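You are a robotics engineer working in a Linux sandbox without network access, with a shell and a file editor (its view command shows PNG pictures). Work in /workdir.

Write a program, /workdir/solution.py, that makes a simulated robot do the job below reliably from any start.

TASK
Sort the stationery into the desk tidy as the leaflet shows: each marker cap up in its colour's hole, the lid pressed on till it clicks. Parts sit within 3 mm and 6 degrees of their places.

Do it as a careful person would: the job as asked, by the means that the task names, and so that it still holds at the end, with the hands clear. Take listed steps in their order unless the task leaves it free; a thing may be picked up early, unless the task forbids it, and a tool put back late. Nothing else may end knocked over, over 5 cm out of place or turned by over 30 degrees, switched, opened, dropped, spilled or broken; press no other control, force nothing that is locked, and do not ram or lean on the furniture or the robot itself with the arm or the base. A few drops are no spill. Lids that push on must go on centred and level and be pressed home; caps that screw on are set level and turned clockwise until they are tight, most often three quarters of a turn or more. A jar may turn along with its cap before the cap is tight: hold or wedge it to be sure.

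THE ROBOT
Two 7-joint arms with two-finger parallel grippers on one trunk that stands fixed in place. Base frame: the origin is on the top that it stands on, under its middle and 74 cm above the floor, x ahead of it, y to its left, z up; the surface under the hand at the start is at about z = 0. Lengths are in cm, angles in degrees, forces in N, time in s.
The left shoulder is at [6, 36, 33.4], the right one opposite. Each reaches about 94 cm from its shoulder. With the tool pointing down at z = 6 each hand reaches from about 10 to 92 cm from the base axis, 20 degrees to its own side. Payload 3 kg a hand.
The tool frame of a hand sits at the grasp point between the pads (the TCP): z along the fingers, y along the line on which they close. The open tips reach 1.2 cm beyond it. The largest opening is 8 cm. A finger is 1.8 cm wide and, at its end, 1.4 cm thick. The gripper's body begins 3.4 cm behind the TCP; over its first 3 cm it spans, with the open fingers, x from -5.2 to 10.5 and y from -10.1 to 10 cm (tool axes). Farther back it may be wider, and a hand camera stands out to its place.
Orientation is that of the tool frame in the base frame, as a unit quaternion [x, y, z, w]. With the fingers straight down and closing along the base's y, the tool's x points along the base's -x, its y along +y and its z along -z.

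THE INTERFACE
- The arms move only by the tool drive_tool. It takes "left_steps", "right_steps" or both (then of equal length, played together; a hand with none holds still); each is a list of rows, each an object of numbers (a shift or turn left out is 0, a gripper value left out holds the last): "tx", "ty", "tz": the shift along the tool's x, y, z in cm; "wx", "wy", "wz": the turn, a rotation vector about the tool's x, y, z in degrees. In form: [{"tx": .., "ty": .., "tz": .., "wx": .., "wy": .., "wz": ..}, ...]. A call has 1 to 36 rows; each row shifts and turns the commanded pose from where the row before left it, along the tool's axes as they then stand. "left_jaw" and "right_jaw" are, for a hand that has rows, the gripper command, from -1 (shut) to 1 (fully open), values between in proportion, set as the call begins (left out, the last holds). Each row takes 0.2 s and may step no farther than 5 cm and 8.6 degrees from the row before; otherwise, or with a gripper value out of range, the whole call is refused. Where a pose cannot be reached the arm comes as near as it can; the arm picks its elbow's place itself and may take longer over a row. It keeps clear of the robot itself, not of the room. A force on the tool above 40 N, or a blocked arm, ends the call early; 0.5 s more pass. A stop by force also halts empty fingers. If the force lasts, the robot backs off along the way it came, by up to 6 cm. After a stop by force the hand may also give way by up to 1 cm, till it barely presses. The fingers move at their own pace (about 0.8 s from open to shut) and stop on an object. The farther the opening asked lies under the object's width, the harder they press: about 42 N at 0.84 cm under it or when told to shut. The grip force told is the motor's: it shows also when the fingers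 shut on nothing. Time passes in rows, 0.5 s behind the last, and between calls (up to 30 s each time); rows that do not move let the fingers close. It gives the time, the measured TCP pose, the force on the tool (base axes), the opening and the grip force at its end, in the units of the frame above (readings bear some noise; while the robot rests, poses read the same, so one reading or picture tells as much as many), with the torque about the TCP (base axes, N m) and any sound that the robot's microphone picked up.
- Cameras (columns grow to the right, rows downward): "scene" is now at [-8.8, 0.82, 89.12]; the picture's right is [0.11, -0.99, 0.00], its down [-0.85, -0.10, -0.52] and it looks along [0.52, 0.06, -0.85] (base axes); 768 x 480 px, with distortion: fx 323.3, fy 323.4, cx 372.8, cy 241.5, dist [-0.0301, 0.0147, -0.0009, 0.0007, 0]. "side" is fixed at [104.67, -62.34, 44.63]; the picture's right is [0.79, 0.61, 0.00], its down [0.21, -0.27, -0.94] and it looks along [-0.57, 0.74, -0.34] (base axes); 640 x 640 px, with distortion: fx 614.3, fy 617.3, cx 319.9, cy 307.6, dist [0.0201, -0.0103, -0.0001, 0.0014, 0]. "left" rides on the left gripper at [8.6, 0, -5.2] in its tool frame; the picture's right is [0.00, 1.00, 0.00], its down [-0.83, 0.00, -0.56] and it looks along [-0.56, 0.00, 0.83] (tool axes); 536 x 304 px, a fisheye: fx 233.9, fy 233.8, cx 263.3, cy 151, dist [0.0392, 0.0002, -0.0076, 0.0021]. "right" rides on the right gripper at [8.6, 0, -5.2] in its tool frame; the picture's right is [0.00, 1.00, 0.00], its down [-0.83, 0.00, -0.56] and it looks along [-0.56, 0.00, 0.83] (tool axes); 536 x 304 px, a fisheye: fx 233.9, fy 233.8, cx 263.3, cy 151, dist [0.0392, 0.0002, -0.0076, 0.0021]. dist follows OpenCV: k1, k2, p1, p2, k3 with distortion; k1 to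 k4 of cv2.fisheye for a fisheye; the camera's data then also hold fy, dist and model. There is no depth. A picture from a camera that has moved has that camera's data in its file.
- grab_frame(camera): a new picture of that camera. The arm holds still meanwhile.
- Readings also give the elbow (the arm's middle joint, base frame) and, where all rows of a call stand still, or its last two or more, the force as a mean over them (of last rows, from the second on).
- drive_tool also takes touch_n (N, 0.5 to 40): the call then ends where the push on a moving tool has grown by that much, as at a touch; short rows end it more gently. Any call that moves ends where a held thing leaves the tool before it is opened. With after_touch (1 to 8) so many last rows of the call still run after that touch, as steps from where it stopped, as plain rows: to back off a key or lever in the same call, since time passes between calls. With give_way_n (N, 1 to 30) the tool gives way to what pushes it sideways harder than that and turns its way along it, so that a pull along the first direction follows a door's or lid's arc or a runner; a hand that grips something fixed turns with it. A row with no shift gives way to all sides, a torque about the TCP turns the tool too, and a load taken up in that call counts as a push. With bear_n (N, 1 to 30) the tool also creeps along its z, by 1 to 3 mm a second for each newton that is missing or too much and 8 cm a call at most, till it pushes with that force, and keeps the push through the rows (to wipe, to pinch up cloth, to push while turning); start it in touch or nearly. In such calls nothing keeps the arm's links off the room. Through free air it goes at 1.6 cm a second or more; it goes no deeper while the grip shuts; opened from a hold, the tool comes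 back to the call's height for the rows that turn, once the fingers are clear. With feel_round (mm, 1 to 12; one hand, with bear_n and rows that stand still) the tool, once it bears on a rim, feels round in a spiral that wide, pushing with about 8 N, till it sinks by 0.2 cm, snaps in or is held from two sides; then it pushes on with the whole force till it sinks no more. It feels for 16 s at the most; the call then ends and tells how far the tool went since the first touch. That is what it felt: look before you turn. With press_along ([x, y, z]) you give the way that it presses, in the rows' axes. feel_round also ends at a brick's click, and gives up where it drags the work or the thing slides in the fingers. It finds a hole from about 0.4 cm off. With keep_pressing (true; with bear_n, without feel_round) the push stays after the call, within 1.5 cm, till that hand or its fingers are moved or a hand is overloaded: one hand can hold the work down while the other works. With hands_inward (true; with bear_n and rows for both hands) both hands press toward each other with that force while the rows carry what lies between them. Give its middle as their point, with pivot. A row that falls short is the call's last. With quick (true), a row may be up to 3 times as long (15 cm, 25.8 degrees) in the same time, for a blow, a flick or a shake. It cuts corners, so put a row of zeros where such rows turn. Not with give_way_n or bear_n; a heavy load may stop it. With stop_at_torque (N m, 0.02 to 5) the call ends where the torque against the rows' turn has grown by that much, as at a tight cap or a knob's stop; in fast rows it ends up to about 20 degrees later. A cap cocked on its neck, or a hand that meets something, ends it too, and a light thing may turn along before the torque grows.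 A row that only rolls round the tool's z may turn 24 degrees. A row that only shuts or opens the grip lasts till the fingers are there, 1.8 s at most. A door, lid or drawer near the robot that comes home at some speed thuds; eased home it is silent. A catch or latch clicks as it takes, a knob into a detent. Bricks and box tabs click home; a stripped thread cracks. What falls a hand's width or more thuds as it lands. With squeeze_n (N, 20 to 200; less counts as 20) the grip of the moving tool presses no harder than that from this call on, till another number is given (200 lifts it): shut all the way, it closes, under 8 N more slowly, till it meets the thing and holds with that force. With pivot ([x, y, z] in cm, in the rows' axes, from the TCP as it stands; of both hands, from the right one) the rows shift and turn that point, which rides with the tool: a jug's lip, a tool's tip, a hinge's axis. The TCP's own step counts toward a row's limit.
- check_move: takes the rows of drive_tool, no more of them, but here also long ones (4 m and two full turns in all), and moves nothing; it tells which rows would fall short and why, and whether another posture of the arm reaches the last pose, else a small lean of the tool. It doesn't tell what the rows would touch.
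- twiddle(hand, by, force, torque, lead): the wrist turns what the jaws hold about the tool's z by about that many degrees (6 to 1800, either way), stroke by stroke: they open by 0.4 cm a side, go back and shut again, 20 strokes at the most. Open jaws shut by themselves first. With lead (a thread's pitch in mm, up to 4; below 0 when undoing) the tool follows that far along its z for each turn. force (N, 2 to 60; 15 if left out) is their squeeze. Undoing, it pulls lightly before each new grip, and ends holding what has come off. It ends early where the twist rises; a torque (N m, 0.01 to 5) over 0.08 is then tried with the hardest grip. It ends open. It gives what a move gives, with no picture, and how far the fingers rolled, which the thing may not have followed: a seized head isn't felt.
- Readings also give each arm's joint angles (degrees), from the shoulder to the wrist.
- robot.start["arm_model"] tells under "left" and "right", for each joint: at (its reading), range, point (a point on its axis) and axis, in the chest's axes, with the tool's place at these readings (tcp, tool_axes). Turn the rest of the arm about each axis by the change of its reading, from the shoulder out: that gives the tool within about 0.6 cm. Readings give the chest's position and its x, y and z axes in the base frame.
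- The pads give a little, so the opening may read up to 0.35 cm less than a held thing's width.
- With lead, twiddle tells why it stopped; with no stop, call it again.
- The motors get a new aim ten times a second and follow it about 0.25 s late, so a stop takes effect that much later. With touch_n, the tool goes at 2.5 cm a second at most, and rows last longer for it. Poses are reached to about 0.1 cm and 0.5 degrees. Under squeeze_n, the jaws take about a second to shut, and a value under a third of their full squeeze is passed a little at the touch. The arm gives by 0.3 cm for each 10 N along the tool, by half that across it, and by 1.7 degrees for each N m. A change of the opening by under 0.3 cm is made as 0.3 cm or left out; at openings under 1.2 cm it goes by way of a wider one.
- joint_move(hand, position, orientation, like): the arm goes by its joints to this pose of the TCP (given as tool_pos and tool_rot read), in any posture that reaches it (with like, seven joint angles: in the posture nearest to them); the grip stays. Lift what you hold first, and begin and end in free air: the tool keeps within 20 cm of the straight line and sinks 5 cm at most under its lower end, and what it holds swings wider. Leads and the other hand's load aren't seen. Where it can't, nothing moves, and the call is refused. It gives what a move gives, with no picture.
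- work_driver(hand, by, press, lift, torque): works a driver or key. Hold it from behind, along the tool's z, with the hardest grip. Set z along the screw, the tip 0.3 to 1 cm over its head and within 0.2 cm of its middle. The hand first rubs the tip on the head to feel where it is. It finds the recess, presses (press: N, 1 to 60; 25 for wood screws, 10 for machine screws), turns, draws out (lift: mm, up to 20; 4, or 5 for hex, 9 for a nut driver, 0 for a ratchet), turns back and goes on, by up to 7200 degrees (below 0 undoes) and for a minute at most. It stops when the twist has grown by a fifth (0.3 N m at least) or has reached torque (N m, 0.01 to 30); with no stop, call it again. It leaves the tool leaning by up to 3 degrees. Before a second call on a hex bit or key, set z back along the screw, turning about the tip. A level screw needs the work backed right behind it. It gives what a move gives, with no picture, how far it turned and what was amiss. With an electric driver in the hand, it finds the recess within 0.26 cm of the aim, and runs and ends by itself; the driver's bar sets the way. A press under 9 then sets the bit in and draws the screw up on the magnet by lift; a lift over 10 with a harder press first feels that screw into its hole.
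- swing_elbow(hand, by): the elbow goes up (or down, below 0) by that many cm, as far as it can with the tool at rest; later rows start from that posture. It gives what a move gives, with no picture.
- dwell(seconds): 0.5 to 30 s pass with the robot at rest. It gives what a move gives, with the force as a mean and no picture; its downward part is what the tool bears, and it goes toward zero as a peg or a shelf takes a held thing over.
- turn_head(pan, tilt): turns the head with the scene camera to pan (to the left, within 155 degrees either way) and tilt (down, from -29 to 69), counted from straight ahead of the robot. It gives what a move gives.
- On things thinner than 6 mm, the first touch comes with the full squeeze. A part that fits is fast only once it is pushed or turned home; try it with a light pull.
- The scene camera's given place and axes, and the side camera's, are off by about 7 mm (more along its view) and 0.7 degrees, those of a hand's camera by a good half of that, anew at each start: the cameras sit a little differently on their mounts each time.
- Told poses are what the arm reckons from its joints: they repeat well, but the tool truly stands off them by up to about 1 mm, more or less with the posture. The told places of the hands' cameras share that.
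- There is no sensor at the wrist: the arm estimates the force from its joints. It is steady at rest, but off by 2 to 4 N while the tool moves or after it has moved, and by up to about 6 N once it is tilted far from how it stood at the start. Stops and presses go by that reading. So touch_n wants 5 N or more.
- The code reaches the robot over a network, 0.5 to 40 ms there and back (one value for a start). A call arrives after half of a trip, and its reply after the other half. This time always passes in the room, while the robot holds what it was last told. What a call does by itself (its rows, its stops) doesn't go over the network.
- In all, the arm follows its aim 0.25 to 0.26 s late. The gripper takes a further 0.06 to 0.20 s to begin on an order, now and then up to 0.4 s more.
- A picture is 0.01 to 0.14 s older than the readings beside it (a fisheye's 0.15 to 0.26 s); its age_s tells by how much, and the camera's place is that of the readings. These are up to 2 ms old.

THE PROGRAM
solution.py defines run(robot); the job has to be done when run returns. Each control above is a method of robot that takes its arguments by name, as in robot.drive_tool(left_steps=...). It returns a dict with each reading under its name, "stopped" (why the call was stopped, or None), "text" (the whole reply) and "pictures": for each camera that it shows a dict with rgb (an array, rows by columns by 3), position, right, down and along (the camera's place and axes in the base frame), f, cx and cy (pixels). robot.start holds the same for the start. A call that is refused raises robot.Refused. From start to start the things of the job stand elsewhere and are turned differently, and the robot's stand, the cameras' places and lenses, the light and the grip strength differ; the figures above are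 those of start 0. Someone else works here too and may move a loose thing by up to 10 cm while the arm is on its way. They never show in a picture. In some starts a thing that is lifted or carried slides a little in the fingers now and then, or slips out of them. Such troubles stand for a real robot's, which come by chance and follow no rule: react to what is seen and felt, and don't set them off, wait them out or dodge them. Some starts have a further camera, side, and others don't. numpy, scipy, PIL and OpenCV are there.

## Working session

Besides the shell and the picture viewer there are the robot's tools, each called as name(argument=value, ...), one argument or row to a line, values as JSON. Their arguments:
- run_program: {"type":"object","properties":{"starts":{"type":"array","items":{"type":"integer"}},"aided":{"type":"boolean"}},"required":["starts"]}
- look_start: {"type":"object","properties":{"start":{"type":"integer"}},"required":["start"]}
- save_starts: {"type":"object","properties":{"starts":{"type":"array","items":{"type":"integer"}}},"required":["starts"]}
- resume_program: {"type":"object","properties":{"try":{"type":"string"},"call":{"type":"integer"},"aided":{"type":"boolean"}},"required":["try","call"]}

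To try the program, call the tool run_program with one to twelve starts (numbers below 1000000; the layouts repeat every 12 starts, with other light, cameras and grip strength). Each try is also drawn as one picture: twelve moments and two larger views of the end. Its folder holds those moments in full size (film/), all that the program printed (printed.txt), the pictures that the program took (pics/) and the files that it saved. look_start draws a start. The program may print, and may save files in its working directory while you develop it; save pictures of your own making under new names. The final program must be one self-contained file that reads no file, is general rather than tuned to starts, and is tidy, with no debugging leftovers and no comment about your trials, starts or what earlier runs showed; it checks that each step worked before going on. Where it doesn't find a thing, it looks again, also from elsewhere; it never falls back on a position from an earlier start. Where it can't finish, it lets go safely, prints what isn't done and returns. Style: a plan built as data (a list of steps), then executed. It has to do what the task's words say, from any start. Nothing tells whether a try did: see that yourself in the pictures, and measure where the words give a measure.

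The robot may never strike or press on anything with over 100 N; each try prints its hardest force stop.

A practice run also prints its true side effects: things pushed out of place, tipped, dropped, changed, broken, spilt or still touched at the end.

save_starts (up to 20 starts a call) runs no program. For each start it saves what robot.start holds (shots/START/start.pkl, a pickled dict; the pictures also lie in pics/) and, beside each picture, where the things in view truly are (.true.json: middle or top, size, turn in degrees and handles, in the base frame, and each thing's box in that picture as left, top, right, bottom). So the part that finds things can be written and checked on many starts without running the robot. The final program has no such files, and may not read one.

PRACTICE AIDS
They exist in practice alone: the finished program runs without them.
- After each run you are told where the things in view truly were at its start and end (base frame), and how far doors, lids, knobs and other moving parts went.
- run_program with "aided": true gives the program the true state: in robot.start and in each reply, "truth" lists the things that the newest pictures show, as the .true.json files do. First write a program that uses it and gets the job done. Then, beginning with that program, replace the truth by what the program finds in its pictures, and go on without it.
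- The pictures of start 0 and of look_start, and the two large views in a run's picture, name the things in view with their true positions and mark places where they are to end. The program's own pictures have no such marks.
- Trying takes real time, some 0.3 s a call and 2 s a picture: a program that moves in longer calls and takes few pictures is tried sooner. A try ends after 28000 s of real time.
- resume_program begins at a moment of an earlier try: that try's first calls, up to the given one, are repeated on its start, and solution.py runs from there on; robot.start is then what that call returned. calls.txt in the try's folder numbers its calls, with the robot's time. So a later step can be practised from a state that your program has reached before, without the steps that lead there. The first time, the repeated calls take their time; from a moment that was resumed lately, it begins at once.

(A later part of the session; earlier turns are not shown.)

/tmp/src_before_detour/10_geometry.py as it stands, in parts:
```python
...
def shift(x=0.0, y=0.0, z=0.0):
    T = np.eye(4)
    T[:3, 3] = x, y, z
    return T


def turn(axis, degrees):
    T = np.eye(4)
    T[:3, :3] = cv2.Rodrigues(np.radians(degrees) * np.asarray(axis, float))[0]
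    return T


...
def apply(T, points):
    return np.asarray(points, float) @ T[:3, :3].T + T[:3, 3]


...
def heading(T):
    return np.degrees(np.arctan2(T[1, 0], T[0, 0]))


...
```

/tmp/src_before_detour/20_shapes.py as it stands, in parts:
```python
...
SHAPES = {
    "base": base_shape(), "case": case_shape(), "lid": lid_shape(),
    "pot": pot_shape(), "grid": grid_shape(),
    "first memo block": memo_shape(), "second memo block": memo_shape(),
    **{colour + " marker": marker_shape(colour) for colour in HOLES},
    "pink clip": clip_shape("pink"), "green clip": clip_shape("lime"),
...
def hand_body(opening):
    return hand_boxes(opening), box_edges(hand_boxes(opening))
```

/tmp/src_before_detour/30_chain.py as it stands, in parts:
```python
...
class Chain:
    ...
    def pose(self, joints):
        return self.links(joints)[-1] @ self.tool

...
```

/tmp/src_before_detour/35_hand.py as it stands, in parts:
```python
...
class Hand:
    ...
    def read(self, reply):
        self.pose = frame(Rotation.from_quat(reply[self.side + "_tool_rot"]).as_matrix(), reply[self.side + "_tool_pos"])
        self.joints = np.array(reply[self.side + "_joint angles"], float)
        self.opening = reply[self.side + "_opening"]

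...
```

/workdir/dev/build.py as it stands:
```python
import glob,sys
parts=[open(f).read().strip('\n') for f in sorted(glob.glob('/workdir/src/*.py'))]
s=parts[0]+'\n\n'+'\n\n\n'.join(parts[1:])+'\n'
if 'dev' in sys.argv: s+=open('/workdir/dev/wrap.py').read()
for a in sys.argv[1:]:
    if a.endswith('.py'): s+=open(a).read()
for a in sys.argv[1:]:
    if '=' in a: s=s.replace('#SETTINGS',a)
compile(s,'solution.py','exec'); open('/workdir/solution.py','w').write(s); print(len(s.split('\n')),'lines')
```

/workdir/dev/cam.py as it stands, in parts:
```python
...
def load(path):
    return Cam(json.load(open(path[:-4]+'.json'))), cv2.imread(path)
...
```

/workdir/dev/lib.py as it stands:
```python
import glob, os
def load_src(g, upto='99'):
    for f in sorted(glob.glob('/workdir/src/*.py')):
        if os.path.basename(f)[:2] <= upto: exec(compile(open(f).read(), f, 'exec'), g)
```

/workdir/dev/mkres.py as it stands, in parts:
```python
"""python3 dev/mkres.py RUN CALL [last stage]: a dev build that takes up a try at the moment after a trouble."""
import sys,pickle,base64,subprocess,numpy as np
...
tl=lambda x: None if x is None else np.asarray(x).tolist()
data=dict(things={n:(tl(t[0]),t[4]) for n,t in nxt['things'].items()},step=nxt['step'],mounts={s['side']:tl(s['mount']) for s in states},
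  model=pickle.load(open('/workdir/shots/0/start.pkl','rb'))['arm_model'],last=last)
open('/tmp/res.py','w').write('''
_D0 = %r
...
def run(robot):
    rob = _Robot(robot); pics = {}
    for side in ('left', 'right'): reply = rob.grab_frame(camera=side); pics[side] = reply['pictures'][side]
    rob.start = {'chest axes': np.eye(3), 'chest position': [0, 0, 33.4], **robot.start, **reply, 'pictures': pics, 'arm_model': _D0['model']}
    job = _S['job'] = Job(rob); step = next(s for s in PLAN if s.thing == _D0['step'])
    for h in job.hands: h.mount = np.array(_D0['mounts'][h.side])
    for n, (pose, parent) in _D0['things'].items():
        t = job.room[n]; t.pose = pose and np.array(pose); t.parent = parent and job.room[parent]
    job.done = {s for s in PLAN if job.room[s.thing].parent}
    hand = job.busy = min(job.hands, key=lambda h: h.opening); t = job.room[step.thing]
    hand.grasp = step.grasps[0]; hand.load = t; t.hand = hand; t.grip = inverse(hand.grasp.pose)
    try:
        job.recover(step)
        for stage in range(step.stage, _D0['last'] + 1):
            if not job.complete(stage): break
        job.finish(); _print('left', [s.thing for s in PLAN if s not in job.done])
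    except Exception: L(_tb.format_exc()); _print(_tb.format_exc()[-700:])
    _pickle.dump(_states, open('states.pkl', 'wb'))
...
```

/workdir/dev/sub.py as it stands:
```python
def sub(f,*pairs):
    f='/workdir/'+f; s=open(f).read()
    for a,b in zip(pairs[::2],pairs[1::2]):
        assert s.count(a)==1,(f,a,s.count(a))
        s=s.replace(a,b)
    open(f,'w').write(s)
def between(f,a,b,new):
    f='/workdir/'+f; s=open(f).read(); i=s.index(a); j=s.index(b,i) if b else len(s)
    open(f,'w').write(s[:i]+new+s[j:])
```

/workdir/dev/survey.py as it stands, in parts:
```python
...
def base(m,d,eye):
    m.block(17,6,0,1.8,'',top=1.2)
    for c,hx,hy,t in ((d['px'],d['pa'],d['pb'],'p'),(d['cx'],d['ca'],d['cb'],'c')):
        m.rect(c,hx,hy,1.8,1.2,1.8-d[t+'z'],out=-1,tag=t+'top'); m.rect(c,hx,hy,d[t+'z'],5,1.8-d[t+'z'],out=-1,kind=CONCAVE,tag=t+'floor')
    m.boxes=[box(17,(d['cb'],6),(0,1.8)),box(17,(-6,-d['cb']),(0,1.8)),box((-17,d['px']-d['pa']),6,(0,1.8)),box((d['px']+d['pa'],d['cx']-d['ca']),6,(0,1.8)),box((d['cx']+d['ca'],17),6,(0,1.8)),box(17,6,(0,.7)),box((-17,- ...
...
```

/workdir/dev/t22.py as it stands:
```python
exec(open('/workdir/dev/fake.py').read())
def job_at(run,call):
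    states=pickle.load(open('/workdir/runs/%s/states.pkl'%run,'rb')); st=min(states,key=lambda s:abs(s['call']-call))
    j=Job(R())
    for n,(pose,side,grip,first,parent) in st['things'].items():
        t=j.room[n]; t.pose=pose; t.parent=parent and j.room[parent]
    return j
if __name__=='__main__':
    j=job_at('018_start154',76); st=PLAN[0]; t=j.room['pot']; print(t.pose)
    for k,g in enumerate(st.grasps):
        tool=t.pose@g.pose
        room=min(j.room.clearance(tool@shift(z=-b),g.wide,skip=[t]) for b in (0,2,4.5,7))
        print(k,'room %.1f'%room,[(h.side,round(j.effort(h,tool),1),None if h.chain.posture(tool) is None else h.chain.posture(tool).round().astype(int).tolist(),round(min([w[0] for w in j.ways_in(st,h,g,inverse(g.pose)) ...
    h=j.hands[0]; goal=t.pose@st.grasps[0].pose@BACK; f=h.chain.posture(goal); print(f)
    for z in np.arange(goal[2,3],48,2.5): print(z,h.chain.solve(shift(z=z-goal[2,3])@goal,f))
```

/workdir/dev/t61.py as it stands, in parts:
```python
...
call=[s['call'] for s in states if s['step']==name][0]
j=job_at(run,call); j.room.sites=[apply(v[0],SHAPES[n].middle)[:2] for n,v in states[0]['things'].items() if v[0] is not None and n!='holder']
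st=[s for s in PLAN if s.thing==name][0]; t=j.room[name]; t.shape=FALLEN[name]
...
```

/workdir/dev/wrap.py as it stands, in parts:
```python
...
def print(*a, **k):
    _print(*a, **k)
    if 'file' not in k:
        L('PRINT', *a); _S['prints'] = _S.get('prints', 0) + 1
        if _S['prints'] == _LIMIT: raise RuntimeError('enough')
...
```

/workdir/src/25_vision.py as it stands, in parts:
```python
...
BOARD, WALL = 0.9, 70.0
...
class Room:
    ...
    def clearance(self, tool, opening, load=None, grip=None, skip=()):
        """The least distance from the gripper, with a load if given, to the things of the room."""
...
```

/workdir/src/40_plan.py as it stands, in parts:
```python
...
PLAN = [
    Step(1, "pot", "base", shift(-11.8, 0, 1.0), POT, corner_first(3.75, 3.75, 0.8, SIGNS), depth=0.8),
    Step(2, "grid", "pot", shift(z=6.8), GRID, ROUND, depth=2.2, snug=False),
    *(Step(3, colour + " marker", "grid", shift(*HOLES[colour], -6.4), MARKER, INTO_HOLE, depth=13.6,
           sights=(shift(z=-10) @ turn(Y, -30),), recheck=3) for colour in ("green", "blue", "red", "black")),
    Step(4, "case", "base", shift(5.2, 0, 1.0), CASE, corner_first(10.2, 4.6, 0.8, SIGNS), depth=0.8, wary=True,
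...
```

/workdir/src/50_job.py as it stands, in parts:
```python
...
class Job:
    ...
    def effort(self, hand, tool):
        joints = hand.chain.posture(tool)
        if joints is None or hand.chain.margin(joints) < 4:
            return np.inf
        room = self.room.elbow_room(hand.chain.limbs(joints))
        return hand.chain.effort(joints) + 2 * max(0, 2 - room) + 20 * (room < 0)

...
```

```bash
cd /workdir && cat dev/wrap.py && cat dev/drop.py && cat dev/fake.py
```

```text
# ======================================================================== practice log
import time as _time, pickle as _pickle, traceback as _tb
np.set_printoptions(precision=2, suppress=True, linewidth=220)
_log = open('log.txt', 'w'); _S = dict(truth={}, t=0, calls=0, pic=0, all={})
def L(*a): print('%4d %6.1f' % (_S['calls'], _S['t']), *a, file=_log, flush=True)
def _fmt(T): return 'None' if T is None else '%s y%.1f l%.1f' % (T[:3, 3].round(2), heading(T), lean(T))
_NAMES = {'bamboo base':'base','mesh pot':'pot','marker grid':'grid','frosted case':'case','frosted lid':'lid','slotted block':'holder','big pink clip':'pink clip','big green clip':'green clip','memo block':'block','divider':'divider'}
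def _truth(thing):
    c = [t for t in _S['truth'] if (_NAMES.get(t['name'], t['name'].replace(' flipchart', '')) in (thing.name, thing.name.split()[-1]))]
    if not c or (thing.pose is None and not thing.hand): return ''
    P = thing.hand.pose @ thing.grip if thing.hand else thing.pose
    m = apply(P, thing.shape.middle - ([0, 0, .3] if 'clip' in thing.name else 0))
    t = min(c, key=lambda t: np.linalg.norm(m - t['centre'])); per = 360 / thing.shape.turns if 'marker' not in thing.name else 360
    return 'TRUE d%s dy%.1f tilt%s' % ((m - t['centre']).round(2), (heading(P) - t['yaw'] + per / 2) % per - per / 2, t['tilt'])
class _Robot:
    def __init__(s, r): s.r = r; s.start = r.start; s.Refused = r.Refused
    def __getattr__(s, n):
        def f(**k):
            r = getattr(s.r, n)(**k); _S['calls'] += 1; _S['t'] = r.get('time', _S['t'])
            if n == 'grab_frame' and 'truth' in r: _S['truth'] = r['truth']
            if n == 'joint_move': L('   joint_move', k['hand'], np.array(k['like']))
            heard = [l for l in r['text'].split('\n') if l.startswith('heard')]
            if r.get('stopped') or heard:
                h = 'left' if 'left_steps' in k or k.get('hand') == 'left' else 'right'
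                L('   stop', 'touch' if 'asked' in (r.get('stopped') or '') else (r.get('stopped') or '')[:160], heard, r.get(h + '_tool_pos'), r.get(h + '_wrist_force'), r.get(h + '_opening'), r.get(h + '_joint angles') if 'asked' not in (r.get('stopped') or 'asked') else '')
            return r
        return f
def _wrap(cls, name, after=None, before=None):
    f = getattr(cls, name)
    def g(s, *a, **k):
        if before: before(s, *a, **k)
        r = f(s, *a, **k)
        if after: after(s, r, *a, **k)
        return r
    setattr(cls, name, g)
def _overlay(room, v, name, things=None):
    im = cv2.resize(np.clip(v.image * 1.15, 0, 255).astype(np.uint8)[..., ::-1], None, fx=1.5, fy=1.5, interpolation=cv2.INTER_CUBIC)
    for s in room.sights([v], things or room.known(), 3):
        for p, m, t in zip(s.pixel, *s.misses()):
            q = np.rint((p + .5) * 1.5 - .5).astype(int); im[q[1]:q[1] + 2, q[0]:q[0] + 2] = (0, 255, 0) if t > .3 and abs(m) < 1.2 else (0, 255, 255) if t > .3 else (0, 0, 255)
    cv2.imwrite('o%03d_%s.jpg' % (_S['calls'], name.replace(' ', '')), im)
_states = []
def _pic(s, r, *a):
    _S['view'] = r; room = _S['job'].room
    _states.append(dict(call=_S['calls'], side=s.side, opening=s.opening, mount=s.mount, tool=s.pose, truth=_S['truth'], step=_S.get('step'),
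        things={n: (t.pose, t.hand and t.hand.side, t.grip, t.first_grip, t.parent and t.parent.name) for n, t in room.things.items()}))
_wrap(Hand, 'picture', _pic)
_wrap(Hand, 'jaws', lambda s, r, o: L('   jaws', o, s.opening, s.pose[:3, 3]))
def _tr(s, r, t, *a): _S['trials'] = [(round(float(x[0]), 2), round(float(x[1]), 2)) for x in r]
_wrap(Room, 'trials', _tr)
_wrap(Room, 'search', lambda s, r, t, *a, **k: L('  search', t.name, r, _fmt(t.pose), _S['trials'][:6], _truth(t)))
_wrap(Room, 'hunt', lambda s, r, t, *a, **k: L('  hunt', t.name, [(apply(p, h.middle).round(1), round(lean(p))) for p, h in r], sorted(_S['trials'])[::-1][:1]))
_wrap(Job, 'confirm', lambda s, r, t, c: (L('  confirm', t.name, r, _fmt(t.pose), _truth(t)), _overlay(s.room, _S['view'], 'confirm' + t.name)))
_wrap(Job, 'hand_over', lambda s, r, st: L(' handed over', s.busy.side, s.busy.grasp.pose[:3, 3], s.busy.grasp.pose[:3, 2], s.busy.pose[:3, 3]), lambda s, st: L(' hand over'))
_wrap(Job, 'slide', lambda s, r, st, h, t: L(' slid', _fmt(s.room[st.thing].pose)))
_D = [1, 1, 1, 57, 57, 57]
_wrap(Room, 'survey', lambda s, r, a, b: ([L('mount', v.hand.side, to_twist(v.hand.mount) * _D) for v in (a[0], a[-1])], [L('  found', t.name, _fmt(t.pose), '' if t.pose is None else round(s.merit(t, a + b), 2), _truth(t)) for t in s.things.values()]))
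_wrap(Job, 'choose', lambda s, r, st, *a: L(' choose', st.thing, r[0].side, st.grasps.index(r[1]), r[1].pose[:3, 3], r[1].width, 'tilt %.0f' % (180 - lean(s.room[st.thing].pose @ r[1].pose)), r[0].chain.posture(s.room[st.thing].pose @ r[1].pose).round()))
_wrap(Job, 'route', lambda s, r, h, g: _S.update(route=r))
_wrap(Job, 'travel', lambda s, r, h, g: L('   travel', h.side, g[:3, 3], 'via %.0f' % _S['route'][0][-1][2, 3], h.joints.round().astype(int), 'dev %d' % np.abs(h.joints - h.chain.posture(g)).max(), 'elbow %.1f' % s.room.elbow_room(h.chain.limbs(h.joints))))
_wrap(Job, 'approach', lambda s, r, st, *a: (L(' approach', _fmt(s.room[st.thing].pose), to_twist(_S['view'].offset) * _D, _truth(s.room[st.thing])), _overlay(s.room, _S['view'], 'pre' + st.thing)))
def _lu(s, dr, st, hand, *a):
    t = hand.load; p = s.room[st.parent]; r = _S['view']; at = shift(*t.pose[:3, 3]) if 0 else shift(*p.middle); _states[-1].update(drift=dr, fitted=t.grip)
    L('  line_up grip', to_twist(t.grip @ hand.grasp.pose) * _D, np.round(s.room.support(t, [r]), 2), _truth(t), '| parent', np.round(s.room.support(p, [r]), 2), _truth(p), 'drift', to_twist(inverse(at) @ dr @ at) * _D); _overlay(s.room, r, 'hover' + st.thing)
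_wrap(Job, 'line_up', _lu)
_wrap(Job, 'lower', lambda s, r, st, h, tool, height: L('  lower', r, 'entry', len(tool), 'height %.2f' % height, h.pose[:3, 3] - tool[-1][:3, 3]))
_wrap(Job, 'error', lambda s, r, st: _S.update(err=r))
def _ins(s, r, st, views, *a):
    t = s.room[st.thing]; L(' seated', st.thing, r, len(views), np.round(_S['err'], 2), to_twist(inverse(min(s.seats(st), key=lambda p: gap(p, t.pose)[1])) @ t.pose) * _D, np.round(s.room.support(t, views), 2), _truth(t))
    if views: _overlay(s.room, views[-1], 'done' + st.thing)
_wrap(Job, 'seated', _ins)
_wrap(Job, 'do', before=lambda s, st: (L('=====', st.thing), _S.update(step=st.thing)))
_print = print; _LIMIT = 8
def print(*a, **k):
    _print(*a, **k)
    if 'file' not in k:
        L('PRINT', *a); _S['prints'] = _S.get('prints', 0) + 1
        if _S['prints'] == _LIMIT: raise RuntimeError('enough')
def run(robot):
    t0 = _time.process_time()
    try: _S['job'] = Job(_Robot(robot)); _S['job'].run()
    except Exception: L(_tb.format_exc()); _print(_tb.format_exc()[-700:])
    _pickle.dump(_states, open('states.pkl', 'wb'))
    L('cpu', _time.process_time() - t0)


# ======================================================================== practice: let each thing fall once, on purpose
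_LIMIT = 200
_END = False; _WHICH = None; _STAGES = None; ROUNDS = 2; ATTEMPTS = 3
#SETTINGS
_dropped = set(); _drive = Hand.drive; _travel = Job.travel; _dice = None
def _dropping_travel(s, hand, goal):
    global _dice
    name = hand.load and hand.load.name
    if not name or name in _dropped or (_WHICH and not any(w in name for w in _WHICH)): return _travel(s, hand, goal)
    _dice = _dice or np.random.default_rng(int(abs(s.robot.start['left_tool_pos'][0] * 1000 + s.robot.start['right_tool_pos'][1] * 77 + s.robot.start['pictures']['left']['rgb'].sum())))
    _dropped.add(name); poses, joints = s.route(hand, goal)
    way, at = [], hand.pose
    for p in poses:
        n = max(1, int(np.ceil(gap(at, p)[0] / 2.5))); way += [blend(at, p, (k + 1) / n) for k in range(n)]; at = p
    length = np.cumsum([gap(a, b)[0] for a, b in zip([hand.pose] + way, way)])
    k = min(int(np.searchsorted(length, length[-1] - _dice.uniform(2, 16) if _END else _dice.uniform(0, 24))), len(way) - 1)
    if k: hand.drive(way[:k], 3.0, rest=0)
    L(' DROP', name, k, len(way), hand.pose[:3, 3])
    hand.drive(way[k:k + 2], 3.0, rest=3, opening=min(8, hand.grasp.width + 2.5))
    hand.jaws(0)
    raise Trouble('dropped on purpose')
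Job.travel = _dropping_travel
def _run_all(s):
    for stage in _STAGES or range(1, 10):
        if not s.complete(stage):
            L(' FAILED', [st.thing for st in PLAN if st.stage == stage and st not in s.done])
            if stage in (1, 2, 4): break
    s.finish(); print('left', [st.thing for st in PLAN if st not in s.done and st.stage in (_STAGES or range(10))])
Job.run = _run_all
_print0 = _print
_print = lambda *a, **k: _print0(*a, **k) if 'file' in k or a[0] == 'left' or 'Traceback' in str(a[0]) or 'File' in str(a[0]) else None
import sys,pickle,glob,time
sys.path.insert(0,'/workdir/dev')
from lib import load_src
load_src(globals())
np.set_printoptions(precision=2,suppress=True,linewidth=200)
class R:
    start=pickle.load(open('/workdir/shots/0/start.pkl','rb'))
```

```bash
cd /workdir && sed -i "s/for n,v in states\[0\]\['things'\]/for n,v in [s for s in states if s['things']['lid'][0] is not None][0]['things']/" dev/t61.py && (OMP_NUM_THREADS=1 timeout 570 python3 dev/t61.py 034_start235 'pink clip' 60 > /tmp/a.txt 2>&1 &  OMP_NUM_THREADS=1 timeout 570 python3 dev/t61.py 034_start245 'pink clip' 60 > /tmp/b.txt 2>&1; wait); cat /tmp/a.txt /tmp/b.txt
```

```text
[ -2. -11.] -113 ddX 1.8 [35.1 24.5]
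[  0.7 -11.5] -33 dddX 2.6 [35.2 24.1]
[ 20.4 -10.5] -84 ddddrG 8.8 [67.8 23.5]
[-20.9   5.2] 73 ddrG 8.8 [67.8 23.5]
[ 8.4 -9.6] -115 ddX 1.3 [34.1 14. ]
[21.8 -7.7] -165 ddrG 5.7 [67.8 23.5]
[  8.7 -11.1] -122 X 0.4 [32.6  9.1]
[22.  -7.1] 48 ddrG 6.2 [62.8 -2. ]
[  3.1 -10.2] 85 ddddX 3.6 [35.9 24. ]
[ -3.2 -11.3] 90 ddX 2.4 [36.2 25.4]
034_start235 pink clip Counter({'G': 31, 'rG': 11, 'dG': 5, 'ddX': 3, 'drG': 3, 'ddrG': 3, 'dddX': 1, 'ddddrG': 1, 'X': 1, 'ddddX': 1})
[ 0.5 13.5] -38 dddddd 3.7 [34.4 26.8]
[ 6.4 13.4] 35 dddddd 4.4 [34.5 32.7]
[13.8 12.7] 149 ddddG 8.6 [35.1 35. ]
[-9.4 13.4] -104 dddddd 4.8 [35.5 15.9]
[10. 11.] -72 dddddd 3.6 [34.3 21.9]
[ 2.7 11.1] -19 ddddrG 10.8 [64.5 24.1]
[-14.7  12.5] -34 X 0.5 [34.3 -3.1]
[ 2.4 12.8] -90 dddddd 4.4 [33.9 28.3]
[-7.6 13.3] -103 dddddd 7.9 [35.6 17.7]
034_start245 pink clip Counter({'G': 29, 'rG': 11, 'dddddd': 6, 'drG': 6, 'dG': 5, 'ddddG': 1, 'ddddrG': 1, 'X': 1})
```

```bash
cd /workdir && cat > dev/t62.py <<'EOF'
exec(open('/workdir/dev/t22.py').read().split("if __name__")[0])
import sys
run,name='034_start245','pink clip'
states=pickle.load(open('/workdir/runs/%s/states.pkl'%run,'rb'))
j=job_at(run,[s['call'] for s in states if s['step']==name][0])
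st=[s for s in PLAN if s.thing==name][0]; t=j.room[name]; base=j.room['base'].pose
for n in ('base','leaflet','pot','holder','lid'): p=j.room[n].pose; print(n,p[:3,3].round(1),round(heading(p)))
for (x,y,yaw) in ((0.5,13.5,-38),(10,11,-72)):
  p=base@shift(x,y,0)@turn(Z,yaw); t.pose=shift(p[0,3],p[1,3],BOARD)@turn(Z,heading(p)); print(t.pose[:3,3],heading(t.pose))
  floor=min(t.foot,BOARD)-0.15
  for k,g in enumerate(st.grasps):
    tool=t.pose@g.pose
    low=apply(tool,hand_body(g.wide)[1])[:,2].min()
    if not(tool[2,2]<0.3) or low<floor or not g.width: continue
    room=min(j.room.clearance(tool@shift(z=-b),g.wide,skip=[t]) for b in (0.2,0.6,2,4.5,7))
    room2=min(j.room.clearance(tool@shift(z=-b),g.wide,skip=[t,j.room['leaflet']]) for b in (0.2,0.6,2,4.5,7))
    print(k,g.width,g.direct,round(g.cost,1),'tz %.2f'%tool[2,2],'room %.1f %.1f'%(room,room2),[(h.side,round(float(j.effort(h,tool)),1)) for h in j.hands])
EOF
OMP_NUM_THREADS=1 python3 dev/t62.py
```

```text
base [46.7 11.7  0.9] 90
leaflet [29.7  8.5  0.3] 5
pot [46.8 -0.1  1.9] 0
holder [ 48.  -24.8   0.9] 90
lid [46.  50.   0.9] 0
[33.19 12.09  0.9 ] 52.30479060249116
0 4.05 True 0.0 tz -1.00 room -0.8 -0.8 [('left', 27.7), ('right', 27.5)]
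1 4.05 True 0.0 tz -1.00 room -0.5 -0.5 [('left', 28.1), ('right', 34.9)]
2 7.0 True 3 tz -1.00 room -1.5 -0.5 [('left', 33.2), ('right', 32.9)]
3 7.0 True 3 tz -1.00 room -1.5 -0.5 [('left', 30.6), ('right', 31.1)]
33 4.05 True 17.8 tz -0.71 room -1.5 1.6 [('left', inf), ('right', 50.8)]
35 4.05 True 17.6 tz -0.92 room -1.5 0.4 [('left', 15.1), ('right', 70.9)]
37 4.05 True 17.6 tz -0.92 room -1.5 0.4 [('left', 13.2), ('right', 37.9)]
38 4.05 True 16.2 tz -1.00 room -0.7 -0.7 [('left', 28.3), ('right', 35.2)]
39 4.05 True 16.8 tz -1.00 room -0.3 -0.3 [('left', 27.8), ('right', 34.7)]
40 4.05 True 16.2 tz -1.00 room -0.8 -0.8 [('left', 27.9), ('right', 27.7)]
41 4.05 True 16.8 tz -1.00 room -0.8 -0.8 [('left', 27.5), ('right', 27.3)]
43 4.05 True 17.6 tz -0.92 room -1.3 -1.3 [('left', 25.8), ('right', 27.3)]
45 4.05 True 17.6 tz -0.92 room -1.4 -1.4 [('left', 26.4), ('right', 26.9)]
47 4.05 True 17.8 tz -0.71 room -2.7 -2.7 [('left', 32.1), ('right', 34.1)]
[35.63 21.6   0.9 ] 18.30464513182803
0 4.05 True 0.0 tz -1.00 room -0.5 -0.5 [('left', 4.6), ('right', 6.1)]
1 4.05 True 0.0 tz -1.00 room -0.5 -0.5 [('left', 5.4), ('right', 6.8)]
2 7.0 True 3 tz -1.00 room -0.5 0.2 [('left', 5.9), ('right', 9.3)]
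3 7.0 True 3 tz -1.00 room -0.3 -0.3 [('left', 6.5), ('right', 7.7)]
33 4.05 True 17.8 tz -0.71 room -2.4 -2.4 [('left', 9.2), ('right', 43.5)]
35 4.05 True 17.6 tz -0.92 room -1.4 -1.4 [('left', 9.2), ('right', 6.1)]
37 4.05 True 17.6 tz -0.92 room -1.4 -1.4 [('left', 8.8), ('right', 11.6)]
38 4.05 True 16.2 tz -1.00 room -0.7 -0.7 [('left', 5.6), ('right', 7.1)]
39 4.05 True 16.8 tz -1.00 room -0.3 -0.3 [('left', 5.2), ('right', 6.5)]
40 4.05 True 16.2 tz -1.00 room -0.7 -0.7 [('left', 4.9), ('right', 6.3)]
41 4.05 True 16.8 tz -1.00 room -0.3 -0.3 [('left', 4.3), ('right', 5.9)]
43 4.05 True 17.6 tz -0.92 room -1.4 -1.4 [('left', 4.8), ('right', 8.7)]
45 4.05 True 17.6 tz -0.92 room -1.4 -1.4 [('left', 5.9), ('right', 5.9)]
47 4.05 True 17.8 tz -0.71 room -2.7 -2.7 [('left', 29.4), ('right', 34.4)]
```

```bash
cd /workdir && python3 - <<'EOF'
exec(open('dev/sub.py').read())
sub('dev/mkres.py', "['arm_model'],last=last)", "['arm_model'],last=last,\n  first={n:tl(t[0]) for n,t in [s for s in states if s['things']['lid'][0] is not None][0]['things'].items() if t[0] is not None and n!='holder'})",
"    job.done = {s for s", "    job.room.sites = [apply(np.array(p), SHAPES[n].middle)[:2] for n, p in _D0['first'].items()]\n    job.done = {s for s")
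EOF
python3 dev/mkres.py 034_start235 858; grep -n "PRINT\|stop" runs/034_start235/log.txt | tail -12 | cut -c1-220
```

```text
CompletedProcess(args=['python3', '/workdir/dev/build.py', 'dev', '/tmp/res.py'], returncode=0, stdout='1999 lines\n', stderr='')
228: 573  990.0    stop touch [] [48.65, 9.1, 5.85] [-2.4, 1.0, 0.9] 0.31 
233: 593 1016.3    stop touch [] [48.77, 9.12, 5.45] [-1.5, 0.3, 3.4] 0.31 
280: 721 1247.5    stop touch [] [43.61, 6.53, 5.87] [0.2, -1.0, 1.2] 0.15 
329: 850 1481.5    stop touch [] [65.08, -11.27, 2.13] [1.5, -0.1, 0.6] 8.01 
331: 856 1491.8    stop stopped in row 13 (right hand): the held thing left the tool; the commanded pose is now the measured one ['heard: thud'] [51.48, 11.26, 13.27] [-0.7, -0.5, 0.2] 5.48 [40.1, 32.8, 6.7, 102.8, -5.8,
332: 856 1491.8 PRINT pink clip: stopped in row 13 (right hand): the held thing left the tool; the commanded pose is now the measured one
342: 883 1557.1 PRINT pink clip: there is no way to take the pink clip to its place
346: 897 1581.4 PRINT pink clip: there is no way to take the pink clip to its place
350: 911 1606.2 PRINT pink clip: there is no way to take the pink clip to its place
373: 967 1710.8 PRINT pink clip: there is no way to take the pink clip to its place
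377: 981 1735.3 PRINT pink clip: there is no way to take the pink clip to its place
379: 984 1744.1 PRINT Not done: pink clip, lid
```

resume_program(
  try="034_start235",
  call=858,
  aided=true,
)

```text
start 235: the program ran to its end; ended at 2831 s after 594 calls; force stops 0; side effects: none; picture: runs/035_start235/film.png
truly, at the start (base frame, cm): bamboo base middle [45.0, 15.3, 1.8], turned -103.0 degrees; mesh pot middle [42.5, -8.2, 5.4], turned 98.0 degrees; marker grid middle [54.5, -8.7, 3.1], turned 170.0 degrees; red flipchart marker middle [62.8, -1.9, 1.7], turned 96.0 degrees; black flipchart marker middle [62.7, 4.3, 1.7], turned -94.0 degrees; green flipchart marker middle [62.6, 10.1, 1.7], turned 83.0 degrees; blue flipchart marker middle [62.6, 15.8, 1.7], turned 94.0 degrees; frosted case middle [46.0, 41.8, 3.2], turned -178.0 degrees; divider middle [48.0, -21.7, 3.4], turned 90.0 degrees; memo block middle [67.7, 23.6, 1.8], turned -3.0 degrees; divider middle [48.0, -17.7, 3.4], turned 90.0 degrees; memo block middle [69.2, 34.1, 1.8], turned -172.0 degrees; big pink clip middle [65.0, -11.2, 1.4], turned 160.0 degrees; big green clip middle [64.5, 44.8, 1.4], turned 25.0 degrees; frosted lid middle [46.0, 55.0, 2.3], turned 180.0 degrees; slotted block middle [48.0, -19.7, 1.7], turned 90.0 degrees
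truly, at the end (base frame, cm): bamboo base middle [45.5, 15.2, 1.8], turned -102.0 degrees; mesh pot middle [47.9, 26.7, 6.4], turned 78.0 degrees; marker grid middle [47.9, 26.7, 10.9], turned -102.0 degrees; red flipchart marker middle [46.5, 28.8, 9.1], turned 167.0 degrees; black flipchart marker middle [50.0, 28.0, 9.1], turned 78.0 degrees; green flipchart marker middle [45.7, 25.4, 9.1], turned -11.0 degrees; blue flipchart marker middle [49.3, 24.5, 9.1], turned 33.0 degrees; frosted case middle [44.4, 10.2, 4.2], turned 78.0 degrees; divider middle [45.2, 13.8, 4.3], turned -102.0 degrees; memo block middle [44.5, 10.0, 4.9], turned 78.0 degrees; divider middle [43.7, 6.5, 4.3], turned -102.0 degrees; memo block middle [44.5, 10.1, 3.2], turned -102.0 degrees; big pink clip middle [45.9, 17.0, 2.8], turned -102.0 degrees; big green clip middle [42.9, 3.4, 2.8], turned -102.0 degrees; frosted lid middle [44.4, 10.2, 7.1], turned 78.0 degrees; slotted block middle [48.1, -19.7, 1.7], turned 90.0 degrees
pink clip: the pink clip can't be set in as it was held
lid: stopped in row 5 (left hand): the held thing left the tool; the commanded pose is now the measured one
left []
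```

```bash
cd /workdir && grep -v "travel" runs/035_start235/log.txt | cut -c1-230 | head -120
```

```text
   4 1498.6    jaws 5 5.04 [56.99 50.99 31.98]
  12 1515.4    jaws 8 8.01 [60.52 51.07 17.53]
  21 1526.6   hunt pink clip [] [(0.4, 0.02)]
  21 1526.6   confirm pink clip False None 
  21 1526.6   hunt pink clip [] [(0.4, 0.02)]
  21 1526.6   confirm pink clip False None 
  82 1650.0   hunt pink clip [(array([54.9,  7.5,  1.7]), 1), (array([40.6, 10.8,  6.7]), 91), (array([47.6,  8.9,  5.4]), 96)] [(1.3, 0.78)]
  94 1699.5   confirm pink clip True [54.88  7.57  0.9 ] y-129.6 l0.0 TRUE d[-0.02 -0.03  0.  ] dy1.4 tilt5
  94 1699.5 ===== pink clip
  94 1699.5  choose pink clip left 10 [0.   0.6  1.95] 0.0 tilt 20 [ 26.  41.   6. 104.  -8.  55.  -3.]
 101 1722.4    jaws 0.0 0.0 [57.19  5.56  9.46]
 102 1722.4  approach [54.88  7.57  0.9 ] y-129.6 l0.0 [0. 0. 0. 0. 0. 0.] TRUE d[-0.02 -0.03  0.  ] dy1.4 tilt5
 108 1732.4    stop touch [] [55.36, 7.19, 2.94] [-0.4, 0.1, 2.8] 0.0 
 111 1742.0    jaws 0 0.02 [57.79  7.15  2.76]
 128 1772.4   hunt pink clip [(array([55.3,  7.6,  1.8]), 2), (array([52.8, 10.8,  3.6]), 116), (array([45.4, 12.7,  3.8]), 92)] [(1.37, 0.87)]
 140 1816.1   confirm pink clip True [55.29  7.57  0.9 ] y-127.9 l0.0 TRUE d[-0.01 -0.03  0.  ] dy1.1 tilt5
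 140 1816.1  slid [55.29  7.57  0.9 ] y-127.9 l0.0
 140 1816.1  choose pink clip left 10 [0.   0.6  1.95] 0.0 tilt 20 [ 26.  42.   5. 103.  -7.  56.  -3.]
 147 1834.1  approach [55.29  7.57  0.9 ] y-127.9 l0.0 [0. 0. 0. 0. 0. 0.] TRUE d[-0.01 -0.03  0.  ] dy1.1 tilt5
 153 1843.6    stop touch [] [55.82, 7.16, 2.94] [-0.3, 0.8, 1.9] 0.0 
 156 1853.2    jaws 0 0.02 [58.24  7.15  2.74]
 173 1883.4   hunt pink clip [(array([55.8,  7.5,  1.8]), 2), (array([44.7, 12. ,  6.6]), 98), (array([53. , 10.5,  3.6]), 125)] [(1.37, 0.87)]
 185 1928.6   confirm pink clip True [55.72  7.55  0.9 ] y-126.9 l0.0 TRUE d[ 0.02 -0.05  0.  ] dy1.1 tilt5
 185 1928.6  slid [55.72  7.55  0.9 ] y-126.9 l0.0
 185 1928.6  choose pink clip left 10 [0.   0.6  1.95] 0.0 tilt 20 [ 26.  42.   5. 102.  -7.  56.  -2.]
 192 1947.0  approach [55.72  7.55  0.9 ] y-126.9 l0.0 [0. 0. 0. 0. 0. 0.] TRUE d[ 0.02 -0.05  0.  ] dy1.1 tilt5
 195 1953.0    stop touch [] [56.2, 7.22, 2.96] [0.3, -0.3, 2.1] 0.0 
 198 1962.6    jaws 0 0.02 [58.61  7.26  2.74]
 215 1993.2   hunt pink clip [(array([56.2,  7.5,  1.8]), 2), (array([53. , 10. ,  3.6]), 135), (array([44.8, 12. ,  6.6]), 97)] [(1.36, 0.88)]
 227 2036.5   confirm pink clip True [56.11  7.52  0.9 ] y-126.2 l0.0 TRUE d[ 0.01 -0.08  0.  ] dy0.8 tilt5
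 227 2036.5  slid [56.11  7.52  0.9 ] y-126.2 l0.0
 227 2036.5  choose pink clip left 10 [0.   0.6  1.95] 0.0 tilt 20 [ 26.  43.   5. 101.  -6.  57.  -2.]
 234 2055.1  approach [56.11  7.52  0.9 ] y-126.2 l0.0 [0. 0. 0. 0. 0. 0.] TRUE d[ 0.01 -0.08  0.  ] dy0.8 tilt5
 240 2065.2    stop touch [] [56.69, 7.23, 2.93] [1.4, 1.4, 2.7] 0.0 
 243 2074.8    jaws 0 0.02 [59.29  7.14  2.7 ]
 260 2108.3    joint_move right [ 38.21  29.47   5.7  104.14 -34.89  41.53 -91.57]
 262 2110.2   hunt pink clip [(array([56.6,  7.5,  1.8]), 1), (array([44.8, 12. ,  6.5]), 97), (array([42.7, 13.6,  3. ]), 106)] [(1.36, 0.87)]
 274 2159.6   confirm pink clip True [56.58  7.51  0.9 ] y-125.2 l0.0 TRUE d[-0.02  0.01  0.  ] dy0.8 tilt5
 274 2159.6  slid [56.58  7.51  0.9 ] y-125.2 l0.0
 274 2159.6 ===== green clip
 274 2159.6  choose green clip left 1 [ 0.  -2.5  1.5] 4.05 tilt 0 [ -6.  38.  -0. 114.   0.  28. -74.]
 281 2179.6    jaws 5.4 5.35 [65.67 42.51  9.46]
 282 2179.6   search green clip True [64.66 44.89  0.89] y24.1 l0.0 [(1.28, 0.76), (1.23, 0.76), (0.59, 0.24), (0.67, 0.33)] TRUE d[ 0.16 -0.01 -0.01] dy-0.9 tilt5
 282 2179.6  approach [64.66 44.89  0.89] y24.1 l0.0 [0. 0. 0. 0. 0. 0.] TRUE d[ 0.16 -0.01 -0.01] dy-0.9 tilt5
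 290 2192.4    jaws 0 4.05 [65.67 42.6   2.45]
 296 2202.5   line_up grip [ 0.26 -0.01  0.09  0.1  -0.06  0.05] [ 0.79  0.83 44.  ] TRUE d[ 0.21 -0.03  0.19] dy-0.7 tilt8 | parent [ 0.99  0.75 84.  ] TRUE d[ 0.   -0.07 -0.04] dy-0.5 tilt0 drift [ 0.21 -0.06  0.06  0.05 -0.02  
 302 2209.0   line_up grip [ 0.23  0.01  0.1  -0.13 -0.09  0.09] [ 0.87  0.83 44.  ] TRUE d[ 0.2  -0.04  0.23] dy-0.0 tilt8 | parent [ 0.99  0.9  66.  ] TRUE d[ 0.   -0.07 -0.04] dy-0.5 tilt0 drift [ 0.18 -0.08  0.07 -0.   -0.01  
 308 2217.6   lower True entry 1 height 4.00 [-0.03  0.03  3.97]
 309 2219.5    jaws 5 5.06 [40.33  3.92  7.88]
 326 2252.4  seated green clip True 3 [0.08 1.68] [-0.01 -0.08  0.    0.02 -0.01  1.67] [  0.92   0.75 157.  ] TRUE d[-0.02  0.04 -0.03] dy1.2 tilt5
 326 2252.4 ===== pink clip
 326 2252.4  choose pink clip left 10 [0.   0.6  1.95] 0.0 tilt 20 [ 25.  43.   6. 100.  -7.  57.  -1.]
 333 2275.6    jaws 0.0 0.0 [58.99  5.85  9.42]
 334 2275.6  approach [56.58  7.51  0.9 ] y-125.2 l0.0 [0. 0. 0. 0. 0. 0.] TRUE d[-0.02  0.01  0.  ] dy0.8 tilt5
 340 2285.0    stop touch [] [57.14, 7.24, 2.94] [0.3, 0.2, 2.0] 0.0 
 343 2294.6    jaws 0 0.0 [59.69  7.18  2.7 ]
 360 2324.3   hunt pink clip [(array([57.1,  7.4,  1.8]), 3), (array([44.9, 12. ,  6.6]), 97), (array([43.1, 13.7,  2.6]), 107)] [(1.37, 0.88)]
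 372 2368.3   confirm pink clip True [57.16  7.48  0.9 ] y-124.4 l0.0 TRUE d[-0.04 -0.02  0.  ] dy1.6 tilt5
 372 2368.3  slid [57.16  7.48  0.9 ] y-124.4 l0.0
 372 2368.3  choose pink clip left 10 [0.   0.6  1.95] 0.0 tilt 20 [25. 44.  6. 98. -7. 58. -1.]
 379 2387.8  approach [57.16  7.48  0.9 ] y-124.4 l0.0 [0. 0. 0. 0. 0. 0.] TRUE d[-0.04 -0.02  0.  ] dy1.6 tilt5
 385 2398.0    stop touch [] [57.65, 7.08, 2.95] [-1.0, -0.5, 1.2] 0.0 
 388 2407.6    jaws 0 0.0 [60.22  7.15  2.75]
 405 2437.9   hunt pink clip [(array([57.8,  7.5,  1.8]), 2), (array([54.8,  9.5,  4.5]), 124), (array([44.8, 12.2,  6.1]), 101)] [(1.32, 0.84)]
 417 2479.3   confirm pink clip True [57.75  7.49  0.9 ] y-123.5 l0.0 TRUE d[ 0.05 -0.02  0.  ] dy1.5 tilt5
 417 2479.3  slid [57.75  7.49  0.9 ] y-123.5 l0.0
 417 2479.3  choose pink clip right 1 [ 0.  -2.5  1.5] 4.05 tilt 0 [ 34.  47.   9.  97. -10.  37. -98.]
 421 2489.1    jaws 5.4 5.39 [55.62  8.92  9.39]
 422 2489.1   search pink clip True [57.68  7.44  0.9 ] y-124.1 l0.0 [(1.34, 0.82), (1.29, 0.82), (0.76, 0.36), (0.61, 0.29)] TRUE d[-0.02 -0.06  0.  ] dy0.9 tilt5
 422 2489.1  approach [57.68  7.44  0.9 ] y-124.1 l0.0 [0. 0. 0. 0. 0. 0.] TRUE d[-0.02 -0.06  0.  ] dy0.9 tilt5
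 428 2499.6    jaws 0 4.05 [55.61  8.85  2.33]
 430 2502.3  hand over
 434 2518.2    stop touch [] [64.21, 0.14, 2.35] [0.2, -1.2, 0.5] 4.05 
 435 2520.3    jaws 5 5.04 [64.21  0.14  2.34]
 437 2523.2 PRINT pink clip: the pink clip can't be set in as it was held
 443 2533.3    jaws 8 8.01 [63.85 -1.99 17.32]
 452 2545.2  choose pink clip left 3 [0.  0.  1.2] 7.0 tilt 0 [29. 49.  5. 93. -6. 39.  4.]
 459 2566.2    jaws 8 8.01 [62.91 -1.91  9.11]
 460 2566.2   search pink clip True [62.71 -1.89  0.93] y145.8 l0.2 [(1.39, 0.85), (1.34, 0.85), (0.83, 0.43), (0.58, 0.27)] TRUE d[-0.09  0.11  0.03] dy-0.2 tilt5
 460 2566.2  approach [62.71 -1.89  0.93] y145.8 l0.2 [0. 0. 0. 0. 0. 0.] TRUE d[-0.09  0.11  0.03] dy-0.2 tilt5
 462 2570.8    stop touch [] [62.81, -1.9, 2.14] [-1.5, 0.2, 1.8] 8.01 
 464 2574.4    jaws 0 7.04 [62.8  -1.9   2.24]
 470 2585.2   line_up grip [-0.16 -0.03  0.07  0.63  0.1   0.05] [ 0.76  0.96 42.  ] TRUE d[0.   0.05 0.09] dy-0.2 tilt5 | parent [ 1.    0.84 51.  ] TRUE d[ 0.04 -0.05 -0.03] dy-0.4 tilt0 drift [ 0.01 -0.08  0.03 -0.06 -0.17  0.1
 475 2590.8   line_up grip [ 0.2  -0.01  0.18 -1.1  -0.1   0.02] [ 0.73  0.96 43.  ] TRUE d[-0.09 -0.2  -0.04] dy-0.2 tilt5 | parent [ 0.97  0.93 26.  ] TRUE d[ 0.04 -0.05 -0.03] dy-0.4 tilt0 drift [ 0.02 -0.06  0.03 -0.01 -0.08  
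 481 2598.8   lower True entry 1 height 4.30 [-0.03 -0.    4.27]
 482 2600.8    jaws 8 8.01 [45.71 16.95  7.94]
 496 2620.2  seated pink clip True 3 [0.15 0.71] [-0.12 -0.08  0.    0.01 -0.01  0.71] [  0.91   0.99 157.  ] TRUE d[ 0.05  0.02 -0.02] dy0.6 tilt5
 496 2620.2 ===== lid
 496 2620.2  choose lid left 0 [0.   0.   2.55] 1.36 tilt 0 [-19.  21.  -5. 146.   8.  13. -32.]
 500 2635.5    jaws 3.2 3.19 [46.17 55.05 10.45]
 501 2635.5   search lid True [46.09 54.98  0.9 ] y-0.1 l0.1 [(1.52, 0.97), (1.47, 0.97), (0.93, 0.54), (1.29, 0.9)] TRUE d[ 0.09 -0.02 -0.  ] dy-0.1 tilt0
 501 2635.5  approach [46.09 54.98  0.9 ] y-0.1 l0.1 [0. 0. 0. 0. 0. 0.] TRUE d[ 0.09 -0.02 -0.  ] dy-0.1 tilt0
 509 2648.7    jaws 0 1.34 [46.04 54.93  3.38]
 512 2653.3    stop stopped in row 5 (left hand): the held thing left the tool; the commanded pose is now the measured one ['heard: thud'] [46.1, 55.01, 21.56] [0.2, -0.1, 1.4] 0.0 [-8.7, -7.5, -16.9, 146.1, -3.2, 41.5, -23.2]
 512 2653.3 PRINT lid: stopped in row 5 (left hand): the held thing left the tool; the commanded pose is now the measured one
 514 2656.6    jaws 3 2.99 [46.11 55.01 21.55]
 519 2664.6    jaws 8 7.99 [46.97 54.98 17.45]
 528 2675.9   hunt lid [(array([46. , 54.9,  2.3]), 1), (array([44.7, 10.1,  7. ]), 0)] [(1.65, 0.98)]
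 541 2730.6   confirm lid True [46.02 54.92  0.9 ] y-0.5 l0.0 TRUE d[0.12 0.02 0.  ] dy-0.5 tilt0
 541 2730.6  choose lid left 0 [0.   0.   2.55] 1.36 tilt 0 [-19.  21.  -5. 146.   8.  13. -32.]
 546 2745.6    jaws 3.2 3.19 [45.94 54.97 10.34]
 547 2745.6   search lid True [45.96 54.94  0.9 ] y-0.5 l0.0 [(1.52, 0.97), (1.47, 0.97), (1.31, 0.9), (0.92, 0.54)] TRUE d[0.06 0.04 0.  ] dy-0.5 tilt0
 547 2745.6  approach [45.96 54.94  0.9 ] y-0.5 l0.0 [0. 0. 0. 0. 0. 0.] TRUE d[0.06 0.04 0.  ] dy-0.5 tilt0
 555 2758.7    jaws 0 1.34 [46.01 54.97  3.42]
 561 2769.5   line_up grip [ 0.07  0.   -0.04 -0.74 -0.14 -0.03] [ 0.87  0.7  41.  ] TRUE d[ 0.07 -0.04 -0.03] dy-0.3 tilt0 | parent [ 0.89  0.29 38.  ] TRUE d[ 0.15 -0.06 -0.02] dy-0.2 tilt0 drift [ 0.02  0.05  0.04 -0.13  0.01 -
 567 2776.8   line_up grip [ 0.07  0.01 -0.03 -0.6  -0.22 -0.  ] [ 0.81  0.92 41.  ] TRUE d[ 0.02 -0.05 -0.06] dy-0.3 tilt1 | parent [0. 0. 0.] TRUE d[ 0.15 -0.06 -0.02] dy-0.2 tilt0 drift [ 0.02  0.05  0.04 -0.13  0.01 -0.18]
 569 2781.2    stop touch [] [44.44, 10.1, 8.32] [-0.4, -0.3, 2.9] 1.34 
 569 2781.2   lower True entry 1 height 0.00 [-0.   -0.03  0.08]
 571 2787.1    stop  ['heard: snap'] [44.45, 10.05, 8.09] [-8.0, 3.2, 30.2] 1.34 
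 572 2789.8    jaws 3 2.95 [44.45 10.05  8.11]
 589 2819.3    joint_move right [  36.19   21.48   13.83  115.15   -7.22   44.17 -105.71]
 591 2821.3  seated lid True 3 [0.02 0.29] [-0.01 -0.01 -0.   -0.01  0.01 -0.14] [  0.82   0.92 340.  ] TRUE d[ 0.   -0.05 -0.02] dy-0.3 tilt0
```

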